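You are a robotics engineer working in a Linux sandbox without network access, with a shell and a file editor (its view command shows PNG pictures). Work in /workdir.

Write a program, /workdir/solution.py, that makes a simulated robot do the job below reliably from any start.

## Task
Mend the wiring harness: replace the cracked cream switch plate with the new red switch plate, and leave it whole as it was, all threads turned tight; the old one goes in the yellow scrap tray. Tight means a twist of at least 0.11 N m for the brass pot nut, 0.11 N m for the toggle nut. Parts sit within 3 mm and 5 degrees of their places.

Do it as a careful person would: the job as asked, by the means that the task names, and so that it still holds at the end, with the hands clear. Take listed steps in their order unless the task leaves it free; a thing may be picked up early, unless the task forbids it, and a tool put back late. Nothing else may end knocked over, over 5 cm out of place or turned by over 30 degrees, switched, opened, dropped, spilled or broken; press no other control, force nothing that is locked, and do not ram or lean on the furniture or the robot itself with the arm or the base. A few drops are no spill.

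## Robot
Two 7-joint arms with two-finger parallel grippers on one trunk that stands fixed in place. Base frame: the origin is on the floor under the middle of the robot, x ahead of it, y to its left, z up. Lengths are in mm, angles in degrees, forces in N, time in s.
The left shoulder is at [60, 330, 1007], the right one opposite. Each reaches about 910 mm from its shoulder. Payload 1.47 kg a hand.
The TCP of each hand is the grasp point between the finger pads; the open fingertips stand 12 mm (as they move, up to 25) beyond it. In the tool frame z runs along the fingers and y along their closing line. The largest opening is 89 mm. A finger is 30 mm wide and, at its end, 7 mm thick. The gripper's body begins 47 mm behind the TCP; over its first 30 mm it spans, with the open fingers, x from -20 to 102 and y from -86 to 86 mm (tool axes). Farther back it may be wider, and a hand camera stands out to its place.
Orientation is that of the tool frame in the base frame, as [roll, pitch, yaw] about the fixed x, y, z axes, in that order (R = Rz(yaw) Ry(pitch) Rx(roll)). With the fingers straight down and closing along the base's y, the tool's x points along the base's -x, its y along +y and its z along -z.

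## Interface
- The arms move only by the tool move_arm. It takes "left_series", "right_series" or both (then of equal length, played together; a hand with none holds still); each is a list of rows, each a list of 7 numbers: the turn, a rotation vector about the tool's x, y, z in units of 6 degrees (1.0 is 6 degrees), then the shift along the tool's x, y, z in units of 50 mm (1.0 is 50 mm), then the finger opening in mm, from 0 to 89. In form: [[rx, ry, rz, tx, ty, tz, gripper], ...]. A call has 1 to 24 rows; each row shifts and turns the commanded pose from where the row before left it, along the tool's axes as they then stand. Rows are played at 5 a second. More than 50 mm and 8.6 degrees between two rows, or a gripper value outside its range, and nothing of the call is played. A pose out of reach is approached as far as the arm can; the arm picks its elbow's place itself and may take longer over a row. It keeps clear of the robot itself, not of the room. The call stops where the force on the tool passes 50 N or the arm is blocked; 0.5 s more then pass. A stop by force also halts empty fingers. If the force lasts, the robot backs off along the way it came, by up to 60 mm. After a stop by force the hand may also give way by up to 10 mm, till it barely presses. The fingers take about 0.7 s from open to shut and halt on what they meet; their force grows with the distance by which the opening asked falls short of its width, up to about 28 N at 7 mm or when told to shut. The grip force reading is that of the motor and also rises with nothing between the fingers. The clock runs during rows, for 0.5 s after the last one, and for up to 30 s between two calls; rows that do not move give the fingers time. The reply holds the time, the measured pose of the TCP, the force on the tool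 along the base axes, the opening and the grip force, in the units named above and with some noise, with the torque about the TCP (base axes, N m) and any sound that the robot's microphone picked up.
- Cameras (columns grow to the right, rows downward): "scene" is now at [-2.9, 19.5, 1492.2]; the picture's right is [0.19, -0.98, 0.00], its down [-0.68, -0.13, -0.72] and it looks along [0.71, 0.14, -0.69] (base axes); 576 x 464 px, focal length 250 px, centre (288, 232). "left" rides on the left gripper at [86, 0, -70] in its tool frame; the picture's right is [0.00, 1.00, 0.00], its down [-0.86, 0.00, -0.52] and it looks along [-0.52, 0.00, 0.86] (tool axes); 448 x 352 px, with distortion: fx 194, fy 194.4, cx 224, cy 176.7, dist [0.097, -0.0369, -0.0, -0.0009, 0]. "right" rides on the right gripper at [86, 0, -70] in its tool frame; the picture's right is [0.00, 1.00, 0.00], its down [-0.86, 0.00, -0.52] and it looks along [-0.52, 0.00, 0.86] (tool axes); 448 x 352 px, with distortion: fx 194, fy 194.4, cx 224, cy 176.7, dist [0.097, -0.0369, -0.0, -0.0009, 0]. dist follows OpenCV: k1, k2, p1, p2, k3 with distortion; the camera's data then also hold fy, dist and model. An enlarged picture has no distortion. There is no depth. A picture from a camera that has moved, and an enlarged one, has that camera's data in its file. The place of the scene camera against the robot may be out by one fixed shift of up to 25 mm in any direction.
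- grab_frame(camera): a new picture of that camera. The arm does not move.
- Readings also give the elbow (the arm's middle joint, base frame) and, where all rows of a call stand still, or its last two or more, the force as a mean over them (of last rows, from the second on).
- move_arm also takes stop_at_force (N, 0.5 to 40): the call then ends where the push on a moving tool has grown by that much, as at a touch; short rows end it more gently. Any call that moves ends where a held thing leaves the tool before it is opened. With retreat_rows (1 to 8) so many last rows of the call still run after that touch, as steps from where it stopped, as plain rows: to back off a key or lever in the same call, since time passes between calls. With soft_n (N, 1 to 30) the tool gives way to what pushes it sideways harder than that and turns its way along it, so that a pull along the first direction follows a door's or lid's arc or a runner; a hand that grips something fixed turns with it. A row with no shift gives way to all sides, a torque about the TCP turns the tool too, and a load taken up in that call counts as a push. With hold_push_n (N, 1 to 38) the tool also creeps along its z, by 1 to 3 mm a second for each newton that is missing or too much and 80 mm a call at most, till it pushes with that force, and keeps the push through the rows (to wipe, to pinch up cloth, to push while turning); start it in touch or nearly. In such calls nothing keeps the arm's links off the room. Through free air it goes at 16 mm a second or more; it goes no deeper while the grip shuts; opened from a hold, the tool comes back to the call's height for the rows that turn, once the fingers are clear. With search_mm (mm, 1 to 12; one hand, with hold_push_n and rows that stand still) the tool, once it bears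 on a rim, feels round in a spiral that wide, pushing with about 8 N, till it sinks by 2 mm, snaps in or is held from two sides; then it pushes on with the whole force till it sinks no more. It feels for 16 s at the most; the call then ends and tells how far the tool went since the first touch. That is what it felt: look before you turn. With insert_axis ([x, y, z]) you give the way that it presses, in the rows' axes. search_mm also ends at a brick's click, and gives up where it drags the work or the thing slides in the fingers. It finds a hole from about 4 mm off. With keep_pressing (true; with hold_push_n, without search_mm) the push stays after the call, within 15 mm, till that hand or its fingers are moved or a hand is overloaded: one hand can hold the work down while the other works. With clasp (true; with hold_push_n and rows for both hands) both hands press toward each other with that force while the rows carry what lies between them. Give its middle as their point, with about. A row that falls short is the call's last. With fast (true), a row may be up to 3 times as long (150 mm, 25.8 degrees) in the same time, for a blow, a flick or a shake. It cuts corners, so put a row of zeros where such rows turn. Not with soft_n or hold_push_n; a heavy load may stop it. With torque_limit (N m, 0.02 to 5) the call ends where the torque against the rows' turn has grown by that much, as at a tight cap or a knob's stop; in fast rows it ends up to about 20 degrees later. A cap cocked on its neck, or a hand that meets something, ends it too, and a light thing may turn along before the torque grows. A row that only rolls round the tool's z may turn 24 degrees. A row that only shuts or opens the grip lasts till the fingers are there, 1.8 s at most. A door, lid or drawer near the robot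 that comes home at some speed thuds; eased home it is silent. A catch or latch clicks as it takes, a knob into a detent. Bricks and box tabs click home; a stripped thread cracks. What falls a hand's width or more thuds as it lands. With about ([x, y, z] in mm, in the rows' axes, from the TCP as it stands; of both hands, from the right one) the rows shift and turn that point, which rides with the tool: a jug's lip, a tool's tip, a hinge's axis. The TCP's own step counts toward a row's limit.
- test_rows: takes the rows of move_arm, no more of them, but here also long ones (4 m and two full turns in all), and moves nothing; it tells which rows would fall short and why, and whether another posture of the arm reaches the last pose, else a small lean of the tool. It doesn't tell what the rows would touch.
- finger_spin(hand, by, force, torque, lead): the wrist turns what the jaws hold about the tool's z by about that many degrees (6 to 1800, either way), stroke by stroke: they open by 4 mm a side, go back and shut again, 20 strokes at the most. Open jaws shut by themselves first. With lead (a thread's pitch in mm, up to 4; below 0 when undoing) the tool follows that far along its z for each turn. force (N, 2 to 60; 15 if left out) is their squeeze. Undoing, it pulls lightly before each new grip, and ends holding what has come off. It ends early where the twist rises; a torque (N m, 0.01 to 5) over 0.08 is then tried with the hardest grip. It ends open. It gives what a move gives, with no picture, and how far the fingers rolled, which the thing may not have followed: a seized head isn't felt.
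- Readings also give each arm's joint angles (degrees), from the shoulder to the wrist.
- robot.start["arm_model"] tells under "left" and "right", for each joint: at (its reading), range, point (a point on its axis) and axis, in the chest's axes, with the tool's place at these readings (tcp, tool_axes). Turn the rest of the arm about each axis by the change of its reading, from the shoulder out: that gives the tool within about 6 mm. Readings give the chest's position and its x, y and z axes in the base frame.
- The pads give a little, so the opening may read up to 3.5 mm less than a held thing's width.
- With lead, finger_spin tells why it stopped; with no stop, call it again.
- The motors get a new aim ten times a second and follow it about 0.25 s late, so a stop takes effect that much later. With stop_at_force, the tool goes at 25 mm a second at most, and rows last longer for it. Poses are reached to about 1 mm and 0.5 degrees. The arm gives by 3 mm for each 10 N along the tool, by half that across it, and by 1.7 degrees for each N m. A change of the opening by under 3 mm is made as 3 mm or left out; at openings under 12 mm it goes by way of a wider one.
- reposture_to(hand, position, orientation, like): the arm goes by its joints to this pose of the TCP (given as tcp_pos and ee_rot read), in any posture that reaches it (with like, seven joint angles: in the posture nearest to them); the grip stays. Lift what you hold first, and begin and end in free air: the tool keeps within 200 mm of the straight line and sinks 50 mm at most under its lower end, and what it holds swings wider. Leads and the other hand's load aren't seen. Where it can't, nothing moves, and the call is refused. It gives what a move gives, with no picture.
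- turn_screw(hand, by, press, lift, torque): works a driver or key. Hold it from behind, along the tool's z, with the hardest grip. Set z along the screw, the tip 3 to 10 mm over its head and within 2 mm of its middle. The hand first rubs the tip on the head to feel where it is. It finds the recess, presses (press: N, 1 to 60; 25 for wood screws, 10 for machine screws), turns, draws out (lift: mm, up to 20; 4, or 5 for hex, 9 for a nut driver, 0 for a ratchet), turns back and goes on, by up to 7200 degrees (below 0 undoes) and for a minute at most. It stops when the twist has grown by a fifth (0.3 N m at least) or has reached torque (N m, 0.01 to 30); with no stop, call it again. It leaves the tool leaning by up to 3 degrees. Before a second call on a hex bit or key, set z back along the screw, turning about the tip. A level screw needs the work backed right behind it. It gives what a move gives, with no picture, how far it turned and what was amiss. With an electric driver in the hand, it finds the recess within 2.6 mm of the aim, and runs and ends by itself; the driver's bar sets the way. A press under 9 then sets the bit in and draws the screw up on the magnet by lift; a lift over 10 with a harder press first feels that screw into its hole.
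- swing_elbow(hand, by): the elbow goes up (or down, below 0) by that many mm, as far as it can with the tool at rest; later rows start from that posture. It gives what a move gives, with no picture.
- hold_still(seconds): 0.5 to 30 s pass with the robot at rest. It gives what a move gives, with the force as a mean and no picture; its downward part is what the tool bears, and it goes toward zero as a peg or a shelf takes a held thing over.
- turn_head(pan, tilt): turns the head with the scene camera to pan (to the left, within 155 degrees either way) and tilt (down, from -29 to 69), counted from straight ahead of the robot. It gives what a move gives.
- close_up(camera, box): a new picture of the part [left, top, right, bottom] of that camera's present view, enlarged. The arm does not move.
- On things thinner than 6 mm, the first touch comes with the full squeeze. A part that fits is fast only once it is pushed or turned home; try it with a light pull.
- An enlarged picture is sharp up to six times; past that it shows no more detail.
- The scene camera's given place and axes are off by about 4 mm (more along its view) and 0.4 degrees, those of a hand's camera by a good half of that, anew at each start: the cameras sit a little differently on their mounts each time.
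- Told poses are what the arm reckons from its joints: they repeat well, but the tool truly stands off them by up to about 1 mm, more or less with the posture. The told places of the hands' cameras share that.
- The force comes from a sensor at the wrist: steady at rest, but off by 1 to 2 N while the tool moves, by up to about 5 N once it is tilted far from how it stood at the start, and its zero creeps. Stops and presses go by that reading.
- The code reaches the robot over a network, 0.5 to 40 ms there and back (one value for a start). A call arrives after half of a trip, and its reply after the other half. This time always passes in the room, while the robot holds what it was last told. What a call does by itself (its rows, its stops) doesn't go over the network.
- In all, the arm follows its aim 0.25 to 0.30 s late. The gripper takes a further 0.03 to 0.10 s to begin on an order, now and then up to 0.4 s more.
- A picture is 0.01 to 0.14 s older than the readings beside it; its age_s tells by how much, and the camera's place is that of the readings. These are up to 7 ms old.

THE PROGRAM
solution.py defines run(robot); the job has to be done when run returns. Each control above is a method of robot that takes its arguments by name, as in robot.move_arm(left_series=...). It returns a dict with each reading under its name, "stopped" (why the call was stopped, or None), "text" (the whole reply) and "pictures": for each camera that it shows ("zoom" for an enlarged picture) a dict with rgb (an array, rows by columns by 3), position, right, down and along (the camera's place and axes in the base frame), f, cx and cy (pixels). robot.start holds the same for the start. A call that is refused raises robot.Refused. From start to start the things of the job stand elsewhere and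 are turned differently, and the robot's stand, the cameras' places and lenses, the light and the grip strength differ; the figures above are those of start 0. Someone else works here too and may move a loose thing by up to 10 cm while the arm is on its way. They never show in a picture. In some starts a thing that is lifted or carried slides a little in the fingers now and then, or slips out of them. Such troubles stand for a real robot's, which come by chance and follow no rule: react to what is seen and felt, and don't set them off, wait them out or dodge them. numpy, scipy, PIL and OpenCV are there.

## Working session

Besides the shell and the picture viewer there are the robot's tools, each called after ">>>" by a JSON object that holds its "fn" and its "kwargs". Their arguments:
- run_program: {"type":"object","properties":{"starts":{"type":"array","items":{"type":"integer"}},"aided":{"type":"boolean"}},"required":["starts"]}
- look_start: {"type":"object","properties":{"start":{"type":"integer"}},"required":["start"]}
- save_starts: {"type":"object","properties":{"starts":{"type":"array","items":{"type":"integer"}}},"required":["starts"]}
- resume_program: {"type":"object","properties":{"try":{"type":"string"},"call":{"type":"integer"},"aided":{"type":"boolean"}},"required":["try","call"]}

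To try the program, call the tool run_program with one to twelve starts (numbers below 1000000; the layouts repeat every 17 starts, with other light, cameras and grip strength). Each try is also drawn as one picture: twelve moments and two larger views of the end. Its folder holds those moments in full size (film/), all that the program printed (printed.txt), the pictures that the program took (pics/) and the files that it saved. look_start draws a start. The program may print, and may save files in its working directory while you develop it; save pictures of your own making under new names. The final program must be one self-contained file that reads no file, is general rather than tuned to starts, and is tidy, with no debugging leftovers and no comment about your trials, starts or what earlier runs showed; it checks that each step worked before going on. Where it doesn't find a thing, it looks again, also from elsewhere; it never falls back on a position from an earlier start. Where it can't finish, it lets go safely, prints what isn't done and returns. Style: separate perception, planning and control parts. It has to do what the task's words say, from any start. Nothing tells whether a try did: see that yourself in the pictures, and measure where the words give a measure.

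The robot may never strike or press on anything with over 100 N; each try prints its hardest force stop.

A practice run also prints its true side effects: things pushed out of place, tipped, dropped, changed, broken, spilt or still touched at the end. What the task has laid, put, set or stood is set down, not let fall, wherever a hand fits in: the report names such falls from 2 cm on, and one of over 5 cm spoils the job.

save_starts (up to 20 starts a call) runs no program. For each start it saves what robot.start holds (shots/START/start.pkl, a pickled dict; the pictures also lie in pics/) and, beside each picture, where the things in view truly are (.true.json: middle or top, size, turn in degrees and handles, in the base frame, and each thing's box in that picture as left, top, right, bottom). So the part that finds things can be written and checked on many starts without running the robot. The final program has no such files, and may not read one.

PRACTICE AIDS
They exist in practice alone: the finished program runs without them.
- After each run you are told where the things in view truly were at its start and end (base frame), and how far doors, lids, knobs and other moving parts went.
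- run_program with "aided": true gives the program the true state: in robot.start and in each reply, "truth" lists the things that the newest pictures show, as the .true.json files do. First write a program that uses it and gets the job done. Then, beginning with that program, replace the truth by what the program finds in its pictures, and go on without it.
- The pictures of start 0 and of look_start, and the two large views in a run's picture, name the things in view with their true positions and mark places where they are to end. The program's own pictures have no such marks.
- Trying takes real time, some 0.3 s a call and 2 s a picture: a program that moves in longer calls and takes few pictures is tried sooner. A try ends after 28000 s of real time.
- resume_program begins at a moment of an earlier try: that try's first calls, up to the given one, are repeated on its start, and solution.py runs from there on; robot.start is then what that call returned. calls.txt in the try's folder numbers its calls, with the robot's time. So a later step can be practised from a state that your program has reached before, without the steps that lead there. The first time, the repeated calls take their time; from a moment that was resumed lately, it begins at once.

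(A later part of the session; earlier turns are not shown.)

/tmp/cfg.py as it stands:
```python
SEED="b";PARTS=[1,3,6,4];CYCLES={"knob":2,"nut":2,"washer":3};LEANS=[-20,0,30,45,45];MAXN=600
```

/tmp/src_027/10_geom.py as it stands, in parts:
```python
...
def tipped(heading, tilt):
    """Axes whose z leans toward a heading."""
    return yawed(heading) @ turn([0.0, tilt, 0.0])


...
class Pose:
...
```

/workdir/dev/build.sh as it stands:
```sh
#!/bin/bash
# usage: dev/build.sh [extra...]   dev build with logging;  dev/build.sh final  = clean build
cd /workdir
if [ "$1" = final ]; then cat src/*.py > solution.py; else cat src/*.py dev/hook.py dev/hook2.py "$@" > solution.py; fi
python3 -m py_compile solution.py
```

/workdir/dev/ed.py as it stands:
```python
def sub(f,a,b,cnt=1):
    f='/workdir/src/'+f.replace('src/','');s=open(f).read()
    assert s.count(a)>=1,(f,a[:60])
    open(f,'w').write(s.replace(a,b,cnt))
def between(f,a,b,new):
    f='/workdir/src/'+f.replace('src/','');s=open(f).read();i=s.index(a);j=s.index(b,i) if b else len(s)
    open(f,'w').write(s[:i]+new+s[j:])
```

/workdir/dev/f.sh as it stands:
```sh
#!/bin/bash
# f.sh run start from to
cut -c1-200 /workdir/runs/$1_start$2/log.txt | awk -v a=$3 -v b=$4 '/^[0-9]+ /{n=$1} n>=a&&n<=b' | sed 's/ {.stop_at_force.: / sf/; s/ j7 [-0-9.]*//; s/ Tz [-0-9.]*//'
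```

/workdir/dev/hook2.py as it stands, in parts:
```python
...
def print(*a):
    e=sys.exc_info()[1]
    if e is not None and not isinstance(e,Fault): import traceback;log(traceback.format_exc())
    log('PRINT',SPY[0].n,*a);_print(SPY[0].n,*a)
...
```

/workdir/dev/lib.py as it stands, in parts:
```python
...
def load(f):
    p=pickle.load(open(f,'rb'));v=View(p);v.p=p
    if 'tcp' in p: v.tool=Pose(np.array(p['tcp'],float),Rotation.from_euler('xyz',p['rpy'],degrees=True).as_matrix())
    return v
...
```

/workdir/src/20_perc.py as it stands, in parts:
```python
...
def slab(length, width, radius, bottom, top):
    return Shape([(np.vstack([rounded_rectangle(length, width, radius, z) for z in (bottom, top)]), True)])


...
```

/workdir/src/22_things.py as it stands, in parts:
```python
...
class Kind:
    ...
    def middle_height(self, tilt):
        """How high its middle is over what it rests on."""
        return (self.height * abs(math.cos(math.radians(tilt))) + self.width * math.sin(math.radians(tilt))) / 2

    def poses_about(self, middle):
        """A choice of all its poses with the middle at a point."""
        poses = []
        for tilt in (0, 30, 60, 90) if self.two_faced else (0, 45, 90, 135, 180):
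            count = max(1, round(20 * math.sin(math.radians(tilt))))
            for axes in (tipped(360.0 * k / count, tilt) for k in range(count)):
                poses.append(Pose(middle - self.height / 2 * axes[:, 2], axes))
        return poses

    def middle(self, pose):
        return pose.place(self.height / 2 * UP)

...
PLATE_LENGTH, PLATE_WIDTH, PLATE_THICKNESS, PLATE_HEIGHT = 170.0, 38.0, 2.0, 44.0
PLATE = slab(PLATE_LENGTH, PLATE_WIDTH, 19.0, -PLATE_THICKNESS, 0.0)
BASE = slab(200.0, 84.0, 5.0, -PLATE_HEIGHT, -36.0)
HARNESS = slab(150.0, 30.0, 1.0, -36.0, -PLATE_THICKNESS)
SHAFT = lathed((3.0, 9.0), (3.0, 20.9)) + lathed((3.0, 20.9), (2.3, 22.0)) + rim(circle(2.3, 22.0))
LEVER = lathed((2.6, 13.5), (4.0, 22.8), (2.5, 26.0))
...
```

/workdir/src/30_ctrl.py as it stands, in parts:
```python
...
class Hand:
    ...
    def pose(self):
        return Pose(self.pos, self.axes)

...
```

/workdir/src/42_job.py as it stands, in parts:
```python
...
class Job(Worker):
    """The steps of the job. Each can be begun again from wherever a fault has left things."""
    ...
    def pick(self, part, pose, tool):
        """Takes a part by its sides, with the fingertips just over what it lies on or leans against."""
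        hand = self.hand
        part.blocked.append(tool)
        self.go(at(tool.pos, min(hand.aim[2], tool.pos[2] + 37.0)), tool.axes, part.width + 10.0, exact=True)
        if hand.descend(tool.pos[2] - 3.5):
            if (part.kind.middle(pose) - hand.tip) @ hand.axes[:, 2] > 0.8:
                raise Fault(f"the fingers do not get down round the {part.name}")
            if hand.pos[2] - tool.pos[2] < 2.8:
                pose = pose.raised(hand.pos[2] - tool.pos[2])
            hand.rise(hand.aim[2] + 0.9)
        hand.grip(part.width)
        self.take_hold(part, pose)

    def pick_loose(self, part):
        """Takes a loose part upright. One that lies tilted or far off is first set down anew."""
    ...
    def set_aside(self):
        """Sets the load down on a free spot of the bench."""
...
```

```bash
cd /workdir; dev/f.sh 038 9 144 228 | cut -c1-170 | grep -av " pic \|reposture"
```

```text
144 r2  t253 [648.6, -327.9, 1006.8] [-179.9, -0.1, 89.9] F [0.0, 0.1, -0.6] op 18.4 26.7
     TRUTH domkno[649,-328,990]/16/0
145 r12  t256 [657.6, -12.2, 1009.0] [179.9, -30.0, 33.5] F [-0.5, 0.3, -0.3] op 18.4 26.8
     TRUTH domkno[665,-7,994]/-42/30
146 r5  t258 [660.6, -11.4, 1009.2] [179.8, -30.0, 33.5] F [0.0, 0.0, 0.1] op 30.4 0.1
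     TRUTH domkno[696,3,913]/-79/50 swipla[732,-7,916]/-96/0
DROP 146 knob [657.41 -12.84 943.61] 30
PRINT 146 cycle: (drop)
147 r1  t259 [660.6, -11.4, 1009.2] [179.8, -30.0, 33.5] F [-0.1, 0.2, -0.2] op 0.0 19.3
148 r1  t260 [660.6, -11.4, 1009.2] [179.8, -30.0, 33.5] F [0.0, 0.1, -0.1] op 8.0 0.2
149 r12  t263 [662.2, -63.4, 1031.5] [179.8, 0.1, 90.2] F [-0.1, -0.1, 0.2] op 88.8 0.0
     TRUTH potnut[640,-64,951]/-90/0
  ALIKE 150 8s [634 -20 902]/0/0.83 [691   0 902]/0/0.63 [634 -76 938]/45/0.58 [732   4 905]/45/0.56 [619   3 905]/45/0.53 [668 -73 935]/0/0.52
151 r4  t272 [618.0, -83.0, 1099.2] [-179.9, 0.1, 90.2] F [0.2, -0.2, -0.2] op 88.8 0.0
152 r12  t275 [280.4, -341.1, 1200.1] [180.0, 0.0, 90.1] F [-0.1, 0.2, 0.1] op 88.8 0.0
153 l14  t278 [627.6, -4.5, 1030.8] [-179.9, -0.1, -90.2] F [0.2, 0.1, 0.1] op 88.8 0.1
  SEE view_holder find_oblong [640.27  -9.72 945.16] yaw 90.0 [ 0.  0. -0.] q0.97
156 l24  t285 [628.1, -4.1, 1032.5] [179.8, -0.1, 90.1] F [0.0, 0.1, -0.4] op 88.8 0.1
     TRUTH potnut[640,-64,951]/-90/0
  SEE view_holder find_oblong [638.72  -9.43 945.25] yaw 90.1 [ 0.  0. -0.] q0.95
159 l24  t292 [627.9, -2.4, 1031.3] [180.0, -0.1, -89.9] F [0.2, 0.0, -0.2] op 88.8 0.1
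  SEE view_holder find_oblong [640.55  -9.71 945.  ] yaw 90.0 [ 0.  0. -0.] q0.96
161 l8  t294 [654.1, 20.0, 1006.3] [179.9, 0.1, -40.1] F [0.2, -0.1, 0.0] op 88.8 0.0
163 l12  t297 [654.4, 19.7, 1006.8] [179.8, 0.1, 39.9] F [0.2, 0.0, -0.1] op 88.8 0.1
  LOC 164 knob [695.7    4.12 912.45] tilt 50 dir 26 q0.78
165 l10  t301 [682.1, 4.5, 1006.9] [179.8, -25.1, -3.8] F [0.3, 0.1, -0.4] op 28.8 0.0
166 l9 sf5.0} t304 [682.2, 5.4, 964.3] [179.8, -25.0, -3.7] F [0.5, 0.1, -0.4] op 28.8 0.0
167 l2  t305 [682.1, 5.3, 964.8] [179.8, -25.1, -3.7] F [0.4, 0.2, -0.2] op 28.8 0.0
169 l12 sf3.0} t308 [682.1, 5.2, 939.1] [179.9, -25.0, -3.8] F [0.5, 0.2, 0.4] op 28.8 0.0
     >> stopped in row 12 (left hand): touch
PRINT 169 cycle: the fingers do not get down round the knob
170 l1  t309 [682.1, 5.2, 939.0] [179.9, -25.0, -3.8] F [0.4, 0.2, -0.2] op 36.9 0.0
171 l3  t310 [681.4, 5.4, 968.8] [179.8, -25.0, -3.8] F [0.5, 0.0, -0.4] op 36.9 0.0
172 l2  t311 [681.2, 4.8, 1007.2] [179.8, -25.1, -3.7] F [0.5, 0.3, -0.4] op 36.9 0.0
173 l15  t315 [663.5, 67.4, 1031.5] [179.9, -0.3, -90.1] F [0.1, -0.1, 0.1] op 88.8 0.1
  ALIKE 174 9s [633  -7 902]/0/0.92 [640  54 944]/89/0.64 [690   0 905]/45/0.60 [659  58 944]/89/0.56 [620  12 905]/45/0.49 [693 -17 944]/89/0.47
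175 l8  t326 [655.8, 23.3, 1006.1] [-179.9, 0.1, -40.0] F [0.4, 0.3, -0.7] op 88.8 0.1
177 l12  t329 [656.1, 23.3, 1006.8] [-179.9, -0.1, 39.9] F [0.1, -0.1, -0.2] op 88.8 0.1
  LOC 178 knob [695.6    4.01 912.59] tilt 49 dir 27 q0.72
179 l10  t333 [680.9, 4.5, 1006.5] [179.9, -25.0, -2.9] F [0.3, 0.0, -0.5] op 28.4 0.0
180 l9 sf5.0} t335 [681.4, 4.1, 964.2] [179.9, -25.0, -2.8] F [0.6, 0.1, -0.4] op 28.4 0.1
181 l2  t336 [681.4, 4.0, 965.0] [179.9, -25.0, -2.8] F [0.6, 0.3, -0.2] op 28.4 0.1
183 l12 sf3.0} t340 [681.4, 4.9, 938.9] [180.0, -25.0, -2.8] F [0.5, 0.5, 0.0] op 28.4 0.0
     >> stopped in row 11 (left hand): touch
PRINT 183 cycle: the fingers do not get down round the knob
184 l1  t341 [681.4, 4.9, 938.8] [180.0, -25.0, -2.8] F [0.4, 0.2, -0.5] op 36.4 0.0
185 l3  t342 [681.3, 4.6, 968.7] [179.9, -25.0, -2.8] F [0.4, 0.1, -0.6] op 36.4 0.1
186 l2  t343 [681.1, 4.8, 1007.2] [179.9, -25.0, -2.8] F [0.5, 0.2, -0.7] op 36.4 0.1
187 l16  t347 [662.8, 67.2, 1031.5] [-180.0, -0.1, -90.1] F [0.5, -0.1, -0.3] op 88.8 0.1
  ALIKE 188 8s [634  -7 902]/0/0.92 [640  53 944]/89/0.61 [699   6 905]/45/0.58 [660  58 944]/89/0.54 [620  12 905]/45/0.48 [728 -31 905]/45/0.47
189 l8  t357 [654.5, 24.3, 1007.0] [-180.0, 0.0, -40.1] F [0.5, 0.0, -0.2] op 88.8 0.0
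191 l12  t360 [654.3, 23.8, 1006.9] [179.9, 0.1, 40.0] F [0.4, -0.1, 0.0] op 88.8 0.0
  LOC 192 knob [695.53   4.37 912.43] tilt 50 dir 26 q0.80
193 l10  t364 [681.5, 5.1, 1006.8] [-179.9, -25.0, -4.5] F [0.7, 0.1, -0.5] op 28.8 0.1
194 l9 sf5.0} t366 [681.6, 6.1, 964.2] [-179.9, -25.0, -4.4] F [0.6, 0.3, -0.3] op 28.8 0.1
195 l2  t367 [681.6, 6.0, 964.6] [-180.0, -25.0, -4.4] F [0.6, 0.3, -0.4] op 28.8 0.1
197 l12 sf3.0} t371 [681.7, 5.6, 938.8] [-179.9, -25.0, -3.9] F [0.4, 0.4, 0.0] op 28.8 0.1
     >> stopped in row 12 (left hand): touch
PRINT 197 cycle: the fingers do not get down round the knob
198 l1  t372 [681.6, 5.6, 938.7] [180.0, -25.0, -3.9] F [0.7, 0.2, -0.5] op 36.9 0.1
199 l3  t373 [681.3, 5.8, 969.0] [-179.9, -25.0, -3.9] F [0.5, 0.2, -0.5] op 36.9 0.1
200 l2  t374 [681.2, 5.3, 1007.4] [180.0, -25.0, -3.9] F [0.4, 0.3, -0.6] op 36.9 0.0
201 l15  t378 [662.9, 68.2, 1031.6] [-179.9, -0.1, -89.9] F [0.1, 0.1, -0.3] op 88.8 0.0
  ALIKE 202 8s [633  -7 902]/0/0.93 [640  54 944]/89/0.63 [690   1 905]/45/0.63 [659  58 944]/89/0.54 [693 -17 944]/89/0.50 [728 -29 905]/45/0.49
203 l8  t388 [656.0, 23.9, 1007.1] [179.9, 0.0, -39.9] F [0.3, 0.2, -0.2] op 88.8 0.1
205 l12  t390 [656.0, 23.7, 1007.1] [179.9, 0.0, 39.9] F [0.4, 0.0, -0.3] op 88.8 0.1
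  LOC 206 knob [695.6    4.12 912.48] tilt 50 dir 26 q0.78
207 l10  t395 [681.3, 5.2, 1007.1] [179.9, -25.2, -4.1] F [0.8, 0.1, -0.4] op 28.4 0.1
208 l9 sf5.0} t398 [681.1, 5.2, 965.4] [179.9, -25.2, -4.0] F [0.6, 0.2, -0.6] op 28.4 0.1
209 l2  t398 [681.0, 5.2, 965.1] [179.9, -25.2, -4.0] F [0.8, 0.2, -0.5] op 28.4 0.0
211 l12 sf3.0} t402 [681.8, 4.9, 939.0] [180.0, -25.2, -4.0] F [0.4, 0.6, 0.0] op 28.4 0.7
     >> stopped in row 12 (left hand): touch
PRINT 211 cycle: the fingers do not get down round the knob
212 l1  t403 [681.8, 4.9, 938.9] [180.0, -25.2, -4.0] F [0.6, 0.4, -0.3] op 36.4 0.1
213 l3  t404 [681.5, 5.2, 968.4] [179.9, -25.1, -4.0] F [0.6, 0.2, -0.7] op 36.4 0.1
214 l2  t405 [681.2, 5.2, 1007.6] [179.9, -25.2, -4.0] F [0.5, 0.4, -0.5] op 36.4 0.0
215 l15  t409 [663.0, 67.3, 1031.8] [180.0, -0.3, -89.9] F [0.4, 0.1, -0.3] op 88.8 0.0
  ALIKE 216 9s [633  -7 902]/0/0.93 [640  54 944]/89/0.59 [694  -4 911]/89/0.58 [659  58 944]/89/0.56 [713 -36 944]/89/0.50 [620  12 905]/45/0.49
217 l8  t420 [654.4, 22.8, 1006.6] [-180.0, 0.2, -40.1] F [0.4, 0.0, -0.3] op 88.8 0.1
219 l12  t423 [653.9, 23.0, 1007.0] [180.0, 0.2, 40.1] F [0.3, -0.3, -0.2] op 88.8 0.0
  LOC 220 knob [695.51   4.27 912.21] tilt 51 dir 26 q0.77
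221 l21  t430 [696.6, 18.4, 1007.1] [179.8, -25.1, -94.0] F [0.1, 0.0, -0.5] op 28.8 0.1
222 l9 sf5.0} t432 [696.0, 18.4, 964.9] [179.8, -25.1, -93.9] F [0.1, -0.1, -0.2] op 28.8 0.1
223 l2  t433 [696.1, 18.5, 964.9] [179.8, -25.1, -93.9] F [0.1, 0.0, -0.3] op 28.8 0.1
225 l12 sf3.0} t436 [696.5, 18.1, 943.9] [179.8, -25.1, -93.9] F [-0.3, -0.1, 0.2] op 28.4 0.0
     >> stopped in row 10 (left hand): touch
     TRUTH domkno[696,3,912]/-78/51 swipla[734,-8,916]/-98/0
PRINT 225 cycle: the fingers do not get down round the knob
226 l1  t437 [696.5, 18.1, 943.8] [179.8, -25.1, -93.9] F [0.0, -0.1, -0.4] op 36.4 0.1
     TRUTH domkno[696,3,913]/-79/50 swipla[736,-8,916]/-101/0
227 l3  t438 [696.5, 17.9, 973.8] [179.8, -25.1, -93.9] F [0.2, 0.0, -0.5] op 36.9 0.0
228 l2  t439 [696.5, 17.9, 1007.0] [179.8, -25.1, -93.9] F [0.0, 0.0, -0.3] op 36.9 0.1
PRINT 228 LOST knob
STEP 228 aside
STEP 228 take off
```

```bash
cd /workdir; dev/f.sh 038 9 301 377 | cut -c1-170 | grep -a "TRUTH\|LOC\|PRINT\|sf3\|sf2\|>>\|ALIKE"; echo; dev/f.sh 038 4 411 500 | cut -c1-190 | grep -a "TRUTH\|LOC\|PRINT\|ALIKE"; ls runs/038_start4/l04*.jpg runs/038_start9/l03*.jpg
```

```text
     TRUTH potnut[648,-322,933]/-68/0
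     TRUTH potnut[648,-322,963]/-68/0
     TRUTH potnut[648,-322,984]/-68/0
     TRUTH potnut[670,-101,990]/-142/35
     TRUTH potnut[698,-101,907]/-49/140
PRINT 305 cycle: (drop)
  ALIKE 309 6s [ 699 -103  903]/29/0.72 [629 -64 903]/29/0.55 [ 674 -143  936]/29/0.54 [702 -52 938]/89/0.44 [ 635 -143  936]/30/0.43 [717 -95 904]/59/0.41
  LOC 313 brass pot nut [ 697.88 -101.5   907.36] tilt 41 dir -141 q0.84
318 r12 sf3.0} t599 [686.3, -103.3, 934.6] [180.0, 0.1, 9.1] F [0.1, -0.4, 0.3] op 26.8 0.1
     >> stopped in row 12 (right hand): touch
PRINT 318 cycle: the fingers do not get down round the brass pot nut
     TRUTH potnut[640,-64,951]/-90/0
  ALIKE 323 9s [ 699 -100  903]/29/0.70 [627 -62 936]/29/0.60 [ 678 -143  936]/29/0.55 [652 -44 905]/89/0.50 [ 780 -140  937]/59/0.42 [718 -95 904]/59/0.42
  LOC 327 brass pot nut [ 697.34 -101.39  905.16] tilt 37 dir -144 q0.73
332 r12 sf3.0} t632 [697.5, -101.6, 934.5] [-179.8, -0.1, 36.0] F [-0.4, -0.3, 0.3] op 27.2 0.1
     >> stopped in row 11 (right hand): touch
PRINT 332 cycle: the fingers do not get down round the brass pot nut
     TRUTH potnut[640,-64,951]/-90/0
  ALIKE 337 7s [ 699 -100  903]/29/0.72 [626 -59 937]/59/0.60 [651 -44 905]/89/0.49 [ 682 -143  936]/30/0.47 [ 779 -141  937]/59/0.43 [640 -57 938]/89/0.41
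  LOC 341 brass pot nut [ 697.6  -101.74  906.42] tilt 41 dir -141 q0.82
346 r12 sf3.0} t662 [701.7, -98.4, 934.7] [-179.9, 0.0, 38.4] F [-0.5, -0.4, 0.1] op 27.2 0.2
     >> stopped in row 11 (right hand): touch
PRINT 346 cycle: the fingers do not get down round the brass pot nut
     TRUTH potnut[640,-64,951]/-90/0
  ALIKE 351 8s [ 699 -100  903]/29/0.70 [626 -63 936]/29/0.60 [651 -44 905]/89/0.48 [ 683 -144  936]/29/0.47 [ 780 -141  937]/59/0.44 [702 -47 905]/89/0.41
  LOC 355 brass pot nut [ 697.74 -101.72  906.89] tilt 41 dir -140 q0.81
360 r12 sf3.0} t694 [698.4, -107.9, 934.7] [-180.0, 0.0, 100.1] F [-0.1, -0.3, 0.4] op 26.8 0.4
     >> stopped in row 12 (right hand): touch
     TRUTH swipla[736,-8,916]/-100/0
PRINT 360 cycle: the fingers do not get down round the brass pot nut
     TRUTH swipla[737,-7,916]/-99/0
     TRUTH swipla[737,-6,916]/-99/0
     TRUTH potnut[640,-64,951]/-90/0
  ALIKE 365 9s [ 699 -100  903]/29/0.70 [627 -62 936]/29/0.60 [656 -45 905]/89/0.46 [ 780 -141  937]/59/0.44 [702 -47 905]/89/0.40 [714 -90 937]/59/0.39
  LOC 369 brass pot nut [ 697.56 -101.7   906.36] tilt 41 dir -140 q0.83
374 r12 sf3.0} t725 [702.0, -98.2, 934.8] [-180.0, 0.0, 39.9] F [-0.4, -0.2, 0.4] op 26.8 0.7
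     >> stopped in row 11 (right hand): touch
PRINT 374 cycle: the fingers do not get down round the brass pot nut
PRINT 377 LOST brass pot nut

     TRUTH drewas[597,-375,964]/-88/6
     TRUTH drewas[596,-375,985]/-88/6
     TRUTH drewas[525,-121,988]/-117/6
     TRUTH drewas[521,-119,923]/-118/90
PRINT 414 cycle: (drop)
     TRUTH potnut[490,-114,951]/-90/0
  ALIKE 418 10s [ 481 -117  936]/29/0.64 [ 585 -100  936]/30/0.55 [579 -68 937]/59/0.44 [ 570 -190  936]/29/0.42 [ 474 -188  937]/59/0.41 [619 -95 938]/89/0.41
  LOC 422 washer [583.31 -97.48 925.4 ] tilt 60 dir -168 q0.13
  LOC 426 washer [595.42 -68.   912.09] tilt 57 dir 128 q0.26
  LOC 430 washer [ 576.93 -207.86  910.89] tilt 58 dir 2 q0.31
  ALIKE 432 11s [ 485 -111  903]/0/0.82 [ 564 -196  936]/29/0.42 [ 525 -195  937]/59/0.41 [ 591 -141  936]/30/0.41 [ 519 -140  937]/59/0.38 [491 -43 904]/59/0.37
  LOC 437 washer [ 576.96 -207.31  909.43] tilt 56 dir 2 q0.31
  LOC 442 washer [ 527.42 -205.53  905.98] tilt 49 dir -166 q0.21
  LOC 446 washer [ 599.48 -144.9   921.36] tilt 32 dir -129 q0.25
  ALIKE 448 10s [ 478 -110  936]/29/0.62 [479 -55 937]/59/0.49 [ 528 -195  937]/59/0.46 [ 488 -134  937]/59/0.43 [ 484 -195  936]/30/0.42 [ 530 -140  938]/89/0.42
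  LOC 452 washer [486.85 -61.39 954.93] tilt 62 dir 74 q0.26
  LOC 456 washer [ 524.79 -203.31  903.53] tilt 24 dir 173 q0.19
PRINT 456 cycle: the washer is not to be found
  ALIKE 459 11s [ 481 -117  936]/29/0.63 [ 585 -100  936]/30/0.54 [579 -68 937]/59/0.45 [ 570 -190  936]/29/0.43 [515 -69 938]/89/0.39 [ 474 -188  937]/59/0.39
  LOC 463 washer [582.83 -95.72 925.22] tilt 61 dir -168 q0.14
  LOC 467 washer [595.57 -68.44 911.83] tilt 57 dir 126 q0.26
  LOC 471 washer [ 577.03 -207.66  909.92] tilt 59 dir 3 q0.32
  ALIKE 473 6s [ 486 -112  936]/29/0.80 [ 525 -195  937]/59/0.43 [ 564 -196  936]/29/0.40 [ 593 -141  936]/30/0.40 [ 519 -140  937]/59/0.39 [617 -48 938]/89/0.36
  LOC 478 washer [ 528.39 -205.79  906.63] tilt 62 dir -171 q0.26
  LOC 482 washer [ 577.35 -207.13  909.51] tilt 86 dir 14 q0.28
  LOC 486 washer [ 599.79 -144.93  921.74] tilt 33 dir -126 q0.26
  ALIKE 488 8s [ 477 -111  936]/29/0.64 [479 -55 937]/59/0.48 [ 528 -195  937]/59/0.44 [ 488 -134  937]/59/0.42 [ 519 -118  904]/59/0.42 [ 454 -207  904]/59/0.40
  LOC 492 washer [487.37 -62.57 953.4 ] tilt 62 dir 73 q0.25
  LOC 496 washer [ 525.29 -202.79  901.23] tilt 26 dir -143 q0.19
PRINT 496 cycle: the washer is not to be found
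  ALIKE 499 12s [ 482 -120  936]/29/0.64 [ 585 -100  936]/30/0.56 [579 -68 937]/59/0.48 [ 570 -190  936]/29/0.44 [ 482 -191  937]/59/0.41 [ 524 -190  937]/59/0.40
runs/038_start4/l0422.jpg
runs/038_start4/l0426.jpg
runs/038_start4/l0430.jpg
runs/038_start4/l0437.jpg
runs/038_start4/l0442.jpg
runs/038_start4/l0446.jpg
runs/038_start4/l0452.jpg
runs/038_start4/l0456.jpg
runs/038_start4/l0463.jpg
runs/038_start4/l0467.jpg
runs/038_start4/l0471.jpg
runs/038_start4/l0478.jpg
runs/038_start4/l0482.jpg
runs/038_start4/l0486.jpg
runs/038_start4/l0492.jpg
runs/038_start4/l0496.jpg
runs/038_start9/l0313.jpg
runs/038_start9/l0327.jpg
runs/038_start9/l0341.jpg
runs/038_start9/l0355.jpg
runs/038_start9/l0369.jpg
```

```bash
cd /workdir; python3 - <<'E'
import cv2,pickle,numpy as np
a=cv2.imread('runs/038_start9/l0313.jpg')
ims=[pickle.load(open('runs/038_start4/p%04d.pkl'%k,'rb'))['rgb'][...,::-1] for k in (418,432)]
cv2.imwrite('/tmp/m.png',cv2.resize(np.vstack([a,np.hstack(ims)]),None,fx=1.4,fy=1.4,interpolation=cv2.INTER_CUBIC))
E
```

```text
(no output)
```

View /tmp/m.png

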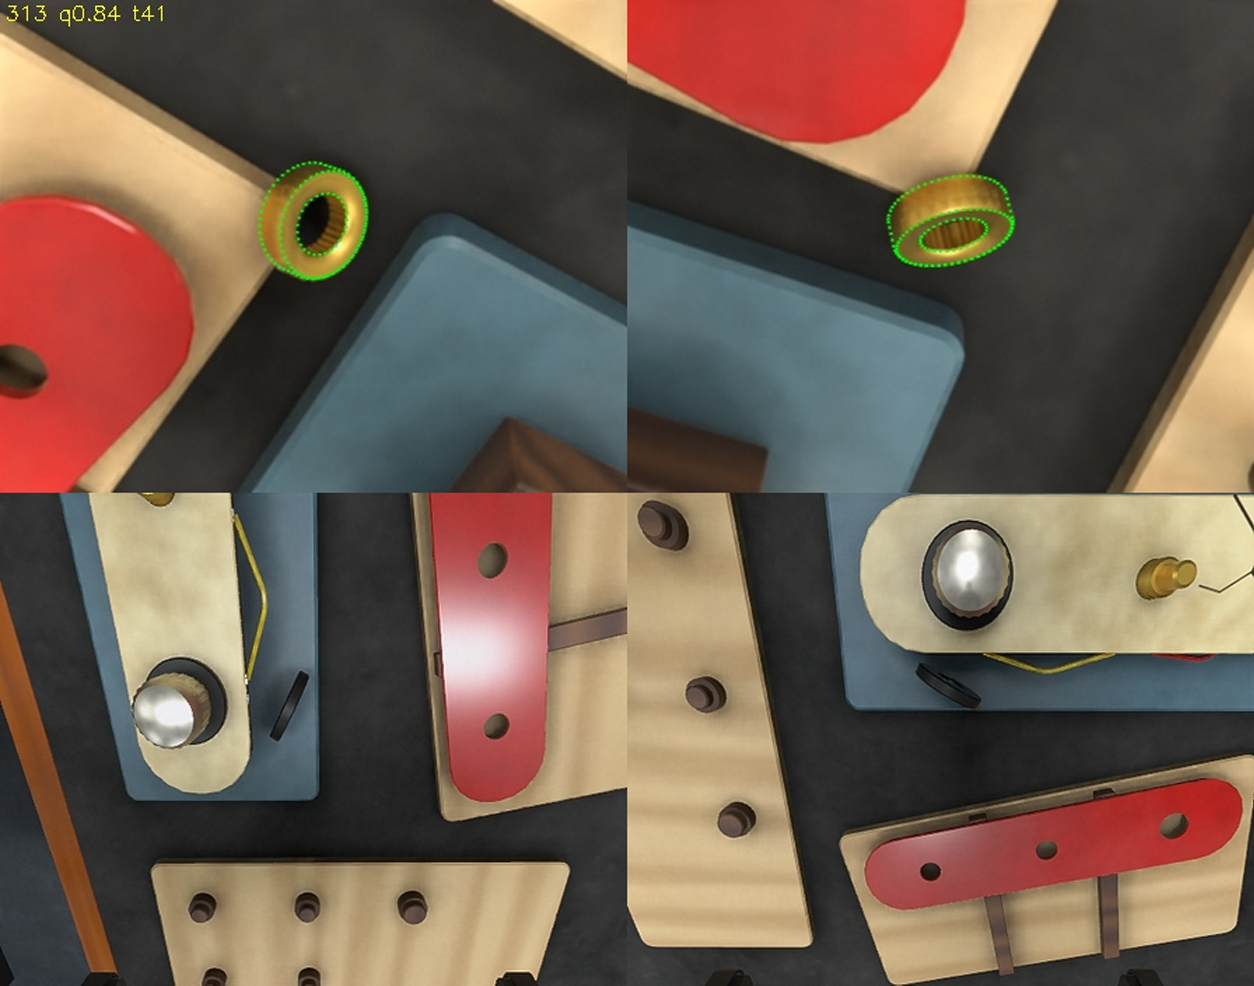

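```bash
cd /workdir; cat dev/wide.py; cat dev/loc.py | head -40
```

```text
exec(open('/workdir/dev/lib.py').read())
exec(os.environ.get('X',''))
from multiprocessing import Pool
def one(a):
    d,n,name=a;kind=KINDS[name];key={'knob':'knob','washer':'washer','brass pot nut':'pot nut','toggle nut':'toggle nut'}[name]
    if os.environ.get('K') and os.environ['K'] not in name: return None
    v=loadc(d,n);mid=pickle.load(open('%s/e%04d.pkl'%(d,n),'rb'))['mid']
    H=HS[int(d.split('start')[1])%17]
    T=[t for t in v.p['truth'] if 'centre' in t and key in t['name'] and np.abs(np.array(t['centre'][:2])-mid[:2]).max()<85 and not(abs(t['centre'][0]-H[0])<3 and t['centre'][2]>940 and t['tilt']<5) and v.shows(v.project(np.array(t['centre'])))]
    if not T: return None
    v.hide(PEGS.placed(Pose(np.array([H[0]+62,H[1]-178,908.]))),1.5)
    t=time.time();ms=look_alikes(v,kind.shape,[p for z in (3,36) for p in kind.poses_about(at(mid,900+z+kind.height/2))],90,2.0)
    px=v.project(np.array(T[0]['centre']));s=v.pixel_size(np.array(T[0]['centre']))
    others=[v.project(np.array(t_['centre'])) for t_ in v.p['truth'] if 'centre' in t_ and t_ is not T[0] and any(k in t_['name'] for k in('knob','nut','washer'))]
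    ms=[m for m in ms if not others or np.linalg.norm(np.array(others)-v.project(kind.middle(m.pose)),axis=1).min()*s>6]
    dist=[np.linalg.norm(v.project(kind.middle(m.pose))-px)*s for m in ms];k=int(np.argmin(dist))
    fit_=[m for m,dd in zip(ms,dist) if dd>8]
    if dist[k]>8: k=-1
    return name.split()[-1],'%s:%d r%d q%.2f/%.2f'%(d[-8:].replace('_start',''),n,k,ms[k].quality,max([m.quality for m in fit_],default=0)),time.time()-t,k,crop(v,[(kind.shape,ms[k].pose)] if k>=0 else [],T[0]['centre'],text='%s:%d r%d'%(d[-8:].replace('_start',''),n,k))
A=[]
for a in sys.argv[1:]:
  for d in sorted(glob.glob('/workdir/runs/%s*'%a)):
    name='knob';cnt=0
    for ln in open(d+'/log.txt'):
        if ln.startswith('DROP'): name=re.match(r'DROP \d+ ([a-z ]+) \[',ln)[1];cnt=0
        if ln.startswith('  ALIKE'):
            cnt+=1
            if cnt<=3: A.append((d,int(ln.split()[1]),name))
R=[r for r in Pool(2).map(one,A) if r]
for k in ('knob','nut','washer'):
    print(k,sum(r[0]==k and r[3]==0 for r in R),'first; others:',' | '.join(r[1] for r in R if r[0]==k and r[3]!=0))
print('%.1fs'%np.mean([r[2] for r in R]))
ims=[r[4] for r in R if r[3]!=0][:48]
if ims: sheet(ims,8)
exec(open('/workdir/dev/lib.py').read())
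exec(os.environ.get('X',''))
from multiprocessing import Pool
def one(f):
    vs,kind,foot,T=loadl(f);d=pickle.load(open(f,'rb'))
    if os.environ.get('K') and os.environ['K'] not in kind.name: return None
    key={'knob':'knob','washer':'washer','brass pot nut':'pot nut','toggle nut':'toggle nut'}[kind.name]
    H=HS[int(f.split('start')[1].split('/')[0])%17]
    if 'line' in d:
        line=d['line'];last=d['last']
        T=[t for t in d['truth'] if 'centre' in t and key in t['name'] and np.linalg.norm(line-t['centre'],axis=1).min()<9];T=T[0] if T else None
    else:
        ray=unit(np.array([.2,-.4,-1]));rs=np.random.RandomState(int(f[-8:-4]));last=UP
        c=np.array(T['centre'])+rs.randn(3)*1.5 if T else foot+9*UP
        line=np.array([c+ray*(z-c[2])/ray[2] for z in np.arange(901,968 if c[2]>925 else 928,2.)])
        for v in vs: v.hide(PEGS.placed(Pose(np.array([H[0]+62,H[1]-178,908.]))),1.5)
    t=time.time();m=locate_part(vs,kind,line,last);mid=kind.middle(m.pose)
    tag=f.split('/')[-2][2:].replace('_start','/')+':'+f[-7:-4]
    err=np.linalg.norm(mid-T['centre']) if T else 99
    if not T:
        for t_ in d['truth']:
            if 'centre' in t_ and any(k in t_['name'] for k in('knob','nut','washer')) and np.linalg.norm(mid-t_['centre'])<7: return None
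    bad=T and (err>2.2 or abs(m.pose.tilt-(min(T['tilt'],180-T['tilt']) if kind.two_faced else T['tilt']))>8)
    c=T['centre'] if T else mid
    return tag,m.quality,err,m.pose.tilt,T and T['tilt'],kind.name.split()[-1],bad,time.time()-t,[crop(v,[(kind.shape,m.pose)],c,text='%s q%.2f t%.0f'%(tag,m.quality,m.pose.tilt)) for v in vs]
fs=sorted(f for a in sys.argv[1:] for f in glob.glob('/workdir/runs/%s*/l0*.pkl'%a))
R=[r for r in Pool(2).map(one,fs) if r]
for k in ('knob','nut','washer'):
    print(k,'true',' '.join('%.2f/%d'%(r[1],r[3]) for r in sorted(R,key=lambda r:r[1]) if r[5]==k and not r[6] and r[4] is not None))
    print(k,'false',' '.join('%.2f/%d'%(r[1],r[3]) for r in sorted(R,key=lambda r:-r[1]) if r[5]==k and r[4] is None))
for r in R:
    if r[6]: print('BAD %s q%.2f err%.1f tilt%.0f/%d %s'%r[:6])
print(len(R),'cases; %.1fs'%np.mean([r[7] for r in R]))
ims=[i for r in R if r[6] for i in r[8]][:48]
if ims: sheet(ims,8)
```

```bash
cd /workdir; export OMP_NUM_THREADS=1; dev/build.sh final; head -12 dev/lib.py | cut -c1-200; time K=washer python3 dev/wide.py 027 038; python3 - <<'E'
import sys; sys.path.insert(0,'dev')
from ed import *
sub('22_things.py','''            for axes in (tipped(360.0 * k / count, tilt) for k in range(count)):
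''','''            span = 180.0 if self.two_faced and tilt == 90 else 360.0
            for axes in (tipped(span * k / count, tilt) for k in range(count)):
''')
E
dev/build.sh final; K=washer python3 dev/wide.py 027 038
```

```text
import pickle,glob,sys,json,time
for _f in sorted(glob.glob('/workdir/src/[012]*.py')): exec(open(_f).read())
np.set_printoptions(precision=2,suppress=True,linewidth=200)
def load(f):
    p=pickle.load(open(f,'rb'));v=View(p);v.p=p
    if 'tcp' in p: v.tool=Pose(np.array(p['tcp'],float),Rotation.from_euler('xyz',p['rpy'],degrees=True).as_matrix())
    return v
def draw(v,items,sc=2,text=''):
    im=cv2.resize(v.rgb[...,::-1].astype(np.uint8),None,fx=sc,fy=sc,interpolation=cv2.INTER_CUBIC)
    for shape,pose in items:
        _,px,_=v.edge_lines(shape,pose,5/sc+2)
        for p,s in zip(px,v.shows(px)): cv2.circle(im,tuple(int(x) for x in np.clip(((p+.5)*sc-.5)*16,-1e5,1e5)),12,(0,255,0) if s else (255,0,255),-1,cv2.LINE_AA,4)
knob 0 first; others: 
nut 0 first; others: 
washer 28 first; others: 70:352 r5 q0.40/0.49 | 70:370 r1 q0.42/0.44 | 70:388 r1 q0.43/0.46 | 84:418 r5 q0.37/0.55 | 84:432 r-1 q0.34/0.41 | 84:448 r6 q0.38/0.49
9.2s
knob 0 first; others: 
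nut 0 first; others: 
washer 28 first; others: 70:352 r5 q0.40/0.49 | 70:370 r1 q0.42/0.44 | 70:388 r2 q0.43/0.51 | 76:378 r1 q0.50/0.54 | 84:418 r2 q0.43/0.55 | 84:448 r1 q0.47/0.49
10.0s
real	2m52.138s
user	5m8.702s
sys	0m1.227s
```

```bash
cd /workdir; python3 - <<'E'
import sys; sys.path.insert(0,'dev')
from ed import *
sub('22_things.py','''BASE = slab(200.0, 84.0, 5.0, -PLATE_HEIGHT, -36.0)
HARNESS = slab(150.0, 30.0, 1.0, -36.0, -PLATE_THICKNESS)
''','''BASE = slab(200.0, 84.0, 5.0, -PLATE_HEIGHT, -36.0)     # up to its bevel
HARNESS = slab(197.0, 81.0, 3.0, -36.0, -34.0) + slab(150.0, 30.0, 1.0, -34.0, -PLATE_THICKNESS)
''')
sub('42_job.py','''            if (part.kind.middle(pose) - hand.tip) @ hand.axes[:, 2] > 0.8:
''','''            if (part.kind.middle(pose) - hand.tip) @ hand.axes[:, 2] > 0.45 * part.kind.middle_height(pose.tilt):
''')
E
cat > dev/rec.py <<'E'

# ---- dev: recover parts that lie badly ----
def rec(job,part):
    if job.faults>=5: print('LOST',part.name);return
    job.pick_loose(part);job.set_aside();print('OK',part.name)
def steps(job):
    L=job.layout;job.felt_height=944.0
    for k,p in OFF.items(): L.parts[k].fitted=False;L.parts[k].pose=Pose(np.array([*p,900.]));L.parts[k].tumbled=k in REC
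    return [("find",job.get_bearings,())]+[("rec",rec,(job,L.parts[k])) for k in REC]
Job.steps=steps
_sf=Job.sweep_for
Job.sweep_for=lambda job,part:itertools.islice(_sf(job,part),8)
E
echo 'OFF={1:(495,-375),3:(543,-375),6:(525,-121)};REC=[6]' > /tmp/cfg.py; dev/build.sh /tmp/cfg.py dev/rec.py
```

```text
(no output)
```

>>> {"fn": "resume_program", "kwargs": {"try": "038_start4", "call": 416, "aided": true}}

```text
start 4: the program ran to its end; ended at 863 s after 87 calls; force stops 0; side effects: none; picture: runs/039_start4/film.png
truly, at the start (base frame, mm): new red switch plate middle [590.0, -75.0, 916.0], turned -78.0 degrees; black dress washer middle [490.0, -60.0, 946.0], turned -90.0 degrees; black dress washer middle [490.0, -114.0, 946.0], turned -90.0 degrees; dome knob middle [490.0, -60.0, 964.0], turned -90.0 degrees; dome knob middle [490.0, -114.0, 964.0], turned -90.0 degrees; toggle nut middle [490.0, -4.0, 947.0], turned -90.0 degrees; cracked cream switch plate middle [490.0, -60.0, 943.0], turned -90.0 degrees; scrap top [536.0, 127.0, 904.0], turned -77.0 degrees; yellow scrap tray middle [536.0, 127.0, 912.0], turned -77.0 degrees; harness holder middle [490.0, -60.0, 935.0], turned -90.0 degrees; peg board middle [552.0, -238.0, 910.0], turned -90.0 degrees; plate rest middle [616.0, -69.0, 907.0], turned -78.0 degrees
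truly, at the end (base frame, mm): new red switch plate middle [590.0, -75.0, 916.0], turned -78.0 degrees; black dress washer middle [641.0, -379.0, 902.0], turned -18.0 degrees; brass pot nut middle [543.0, -375.0, 902.0], turned -156.0 degrees; dome knob middle [495.0, -375.0, 909.0], turned -152.0 degrees; dome knob middle [490.0, -114.0, 964.0], turned -90.0 degrees; cracked cream switch plate middle [490.0, -60.0, 943.0], turned -90.0 degrees; scrap top [536.0, 127.0, 904.0], turned -77.0 degrees; peg board middle [552.0, -238.0, 910.0], turned -90.0 degrees; yellow scrap tray middle [536.0, 127.0, 912.0], turned -77.0 degrees
truly, parts that move: buffing wheel turns from 0 (shut) to 360 (open) degrees: 0 at the start, 0 to 0 on the way, 0 at the end; cleaner start key slides from 0 (shut) to 2 (open) mm: -0 at the start, -0 to -0 on the way, -0 at the end; cleaner lid turns from 0 (shut) to 105 (open) degrees: -0 at the start, -0 to -0 on the way, -0 at the end
82 OK washer
87 Done.
clock 862.7
```

```bash
cd /workdir; echo 'OFF={1:(665,-7),3:(670,-101)};REC=[1,3]' > /tmp/cfg.py; dev/build.sh /tmp/cfg.py dev/rec.py
```

```text
(no output)
```

>>> {"fn": "resume_program", "kwargs": {"try": "038_start9", "call": 307, "aided": true}}

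```text
start 9: the program ran to its end; ended at 996 s after 188 calls; force stops 0; side effects: none; picture: runs/040_start9/film.png
truly, at the start (base frame, mm): new red switch plate middle [726.0, -8.0, 916.0], turned -94.0 degrees; black dress washer middle [640.0, -10.0, 946.0], turned -90.0 degrees; black dress washer middle [640.0, -64.0, 946.0], turned -90.0 degrees; dome knob middle [640.0, -10.0, 964.0], turned -90.0 degrees; dome knob middle [640.0, -64.0, 964.0], turned -90.0 degrees; toggle nut middle [640.0, 46.0, 947.0], turned -90.0 degrees; cracked cream switch plate middle [640.0, -10.0, 943.0], turned -90.0 degrees; scrap top [683.0, 174.0, 904.0], turned -84.0 degrees; harness holder middle [640.0, -10.0, 935.0], turned -90.0 degrees; yellow scrap tray middle [683.0, 174.0, 912.0], turned -84.0 degrees; peg board middle [702.0, -188.0, 910.0], turned -90.0 degrees
truly, at the end (base frame, mm): 
truly, parts that move: buffing wheel turns from 0 (shut) to 360 (open) degrees: 0 at the start, 0 to 0 on the way, 0 at the end
36 rec: the fingers closed to 0.0 mm where 19 mm were expected
53 rec: the fingers closed to 0.0 mm where 19 mm were expected
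72 rec: the fingers closed to 0.0 mm where 19 mm were expected
89 rec: the fingers closed to 0.0 mm where 19 mm were expected
105 rec: the fingers do not get down round the knob
108 LOST knob
121 rec: the fingers closed to 0.0 mm where 17 mm were expected
136 rec: the fingers do not get down round the brass pot nut
152 rec: the fingers closed to 0.0 mm where 17 mm were expected
168 rec: the fingers closed to 0.0 mm where 17 mm were expected
182 rec: the fingers do not get down round the brass pot nut
185 LOST brass pot nut
188 Done.
clock 995.8
```

```bash
cd /workdir; dev/f.sh 040 9 25 185 | cut -c1-170 | grep -a "TRUTH\|LOC\|PRINT\|sf3\|sf2\|op 0.0"
```

```text
  LOC 29 knob [695.69   4.17 911.98] tilt 50 dir 26 q0.77
34 l12 sf3.0} t648 [682.2, 5.0, 939.0] [179.8, -24.8, -3.7] F [0.4, 0.3, 0.0] op 28.8 0.2
36 l1  t650 [682.4, 4.9, 943.9] [179.9, -25.1, -3.8] F [-0.3, 0.2, 3.6] op 0.0 22.1
     TRUTH domkno[696,1,912]/-76/50 potnut[698,-101,907]/-50/139 swipla[737,-8,916]/-101/0
PRINT 36 rec: the fingers closed to 0.0 mm where 19 mm were expected
     TRUTH domkno[696,1,913]/-75/50
  LOC 46 knob [695.78   2.31 912.33] tilt 50 dir 29 q0.79
51 l12 sf3.0} t686 [681.9, 2.5, 938.9] [180.0, -25.0, -0.4] F [0.4, 0.2, 0.2] op 28.8 0.0
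53 l1  t688 [681.7, 1.7, 943.8] [179.9, -25.3, -0.4] F [-0.5, 0.4, 3.7] op 0.0 21.4
     TRUTH domkno[696,0,912]/-70/51 plares[753,-10,907]/-94/0
PRINT 53 rec: the fingers closed to 0.0 mm where 19 mm were expected
     TRUTH potnut[640,-64,951]/-90/0
  LOC 65 knob [696.68  -0.53 912.49] tilt 51 dir 35 q0.79
70 r12 sf3.0} t729 [683.0, -1.6, 938.7] [179.9, -25.0, 5.0] F [0.6, 0.4, -0.1] op 28.8 0.4
72 r1  t731 [682.7, -0.7, 943.8] [-179.9, -25.3, 5.0] F [-0.5, 0.6, 4.1] op 0.0 21.0
     TRUTH domkno[696,-1,912]/-70/47 potnut[698,-101,907]/-51/139 swipla[737,-9,916]/-101/0
PRINT 72 rec: the fingers closed to 0.0 mm where 19 mm were expected
     TRUTH domkno[697,0,913]/-69/50
     TRUTH potnut[640,-64,951]/-90/0
  LOC 82 knob [697.05  -0.72 912.35] tilt 50 dir 36 q0.79
87 r12 sf3.0} t765 [683.5, -2.2, 938.8] [-180.0, -24.9, 5.6] F [0.3, -0.2, 0.2] op 28.4 0.1
89 r1  t767 [683.6, -0.7, 943.9] [-179.8, -25.3, 5.9] F [-0.7, 0.9, 3.7] op 0.0 21.0
     TRUTH domkno[697,-1,912]/-67/49
PRINT 89 rec: the fingers closed to 0.0 mm where 19 mm were expected
     TRUTH domkno[697,0,913]/-66/50
     TRUTH potnut[640,-64,951]/-90/0
  LOC 100 knob [697.35  -1.12 912.28] tilt 50 dir 39 q0.80
105 r12 sf3.0} t805 [699.7, -14.8, 946.1] [180.0, -24.9, 98.8] F [-0.2, -0.7, 0.6] op 28.8 0.0
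     TRUTH swipla[738,-8,916]/-101/0
PRINT 105 rec: the fingers do not get down round the knob
PRINT 108 LOST knob
  LOC 114 brass pot nut [ 698.41 -101.49  906.91] tilt 39 dir -144 q0.76
119 r12 sf3.0} t837 [698.3, -102.1, 934.8] [-179.9, 0.0, 35.7] F [-0.3, -0.4, 0.3] op 26.4 0.5
121 r1  t839 [698.9, -100.8, 938.1] [180.0, -0.2, 35.8] F [-0.3, 0.5, 3.2] op 0.0 20.8
     TRUTH potnut[698,-101,907]/-52/141
PRINT 121 rec: the fingers closed to 0.0 mm where 17 mm were expected
     TRUTH potnut[698,-101,907]/-51/139
     TRUTH potnut[640,-64,951]/-90/0
  LOC 131 brass pot nut [ 697.79 -102.    906.49] tilt 41 dir -145 q0.83
136 r12 sf3.0} t874 [697.6, -101.7, 934.9] [-180.0, 0.2, 35.0] F [-0.2, 0.0, 0.2] op 26.8 0.2
PRINT 136 rec: the fingers do not get down round the brass pot nut
     TRUTH potnut[640,-64,951]/-90/0
  LOC 145 brass pot nut [ 698.01 -102.08  906.77] tilt 41 dir -145 q0.83
150 r12 sf3.0} t907 [698.1, -102.7, 934.8] [179.7, -0.1, 34.6] F [0.1, -0.2, 0.4] op 26.4 0.0
152 r1  t908 [698.1, -102.5, 936.7] [179.7, -0.2, 34.6] F [1.0, -0.7, 1.8] op 0.0 21.3
     TRUTH potnut[700,-107,907]/-18/146
PRINT 152 rec: the fingers closed to 0.0 mm where 17 mm were expected
     TRUTH potnut[700,-107,907]/-14/148
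     TRUTH potnut[700,-107,906]/-17/148
     TRUTH potnut[640,-64,951]/-90/0
  LOC 161 brass pot nut [ 699.98 -107.74  906.41] tilt 32 dir -118 q0.91
166 r12 sf3.0} t945 [706.4, -117.8, 932.7] [-180.0, 0.0, -58.6] F [0.0, -0.4, 0.2] op 27.2 0.1
     TRUTH domkno[697,0,912]/-66/51 potnut[700,-107,906]/-17/149
     TRUTH domkno[697,0,913]/-66/50 potnut[700,-107,906]/-17/148
168 r1  t946 [706.3, -118.1, 933.5] [180.0, 0.0, -58.3] F [0.3, 0.0, -0.4] op 0.0 19.5
PRINT 168 rec: the fingers closed to 0.0 mm where 17 mm were expected
  LOC 177 brass pot nut [ 697.17 -109.85  902.65] tilt 1 dir -34 q0.92
182 r12 sf3.0} t987 [697.6, -121.7, 934.7] [179.9, -0.1, 90.2] F [0.4, -0.5, 0.5] op 26.8 0.4
PRINT 182 rec: the fingers do not get down round the brass pot nut
PRINT 185 LOST brass pot nut
```

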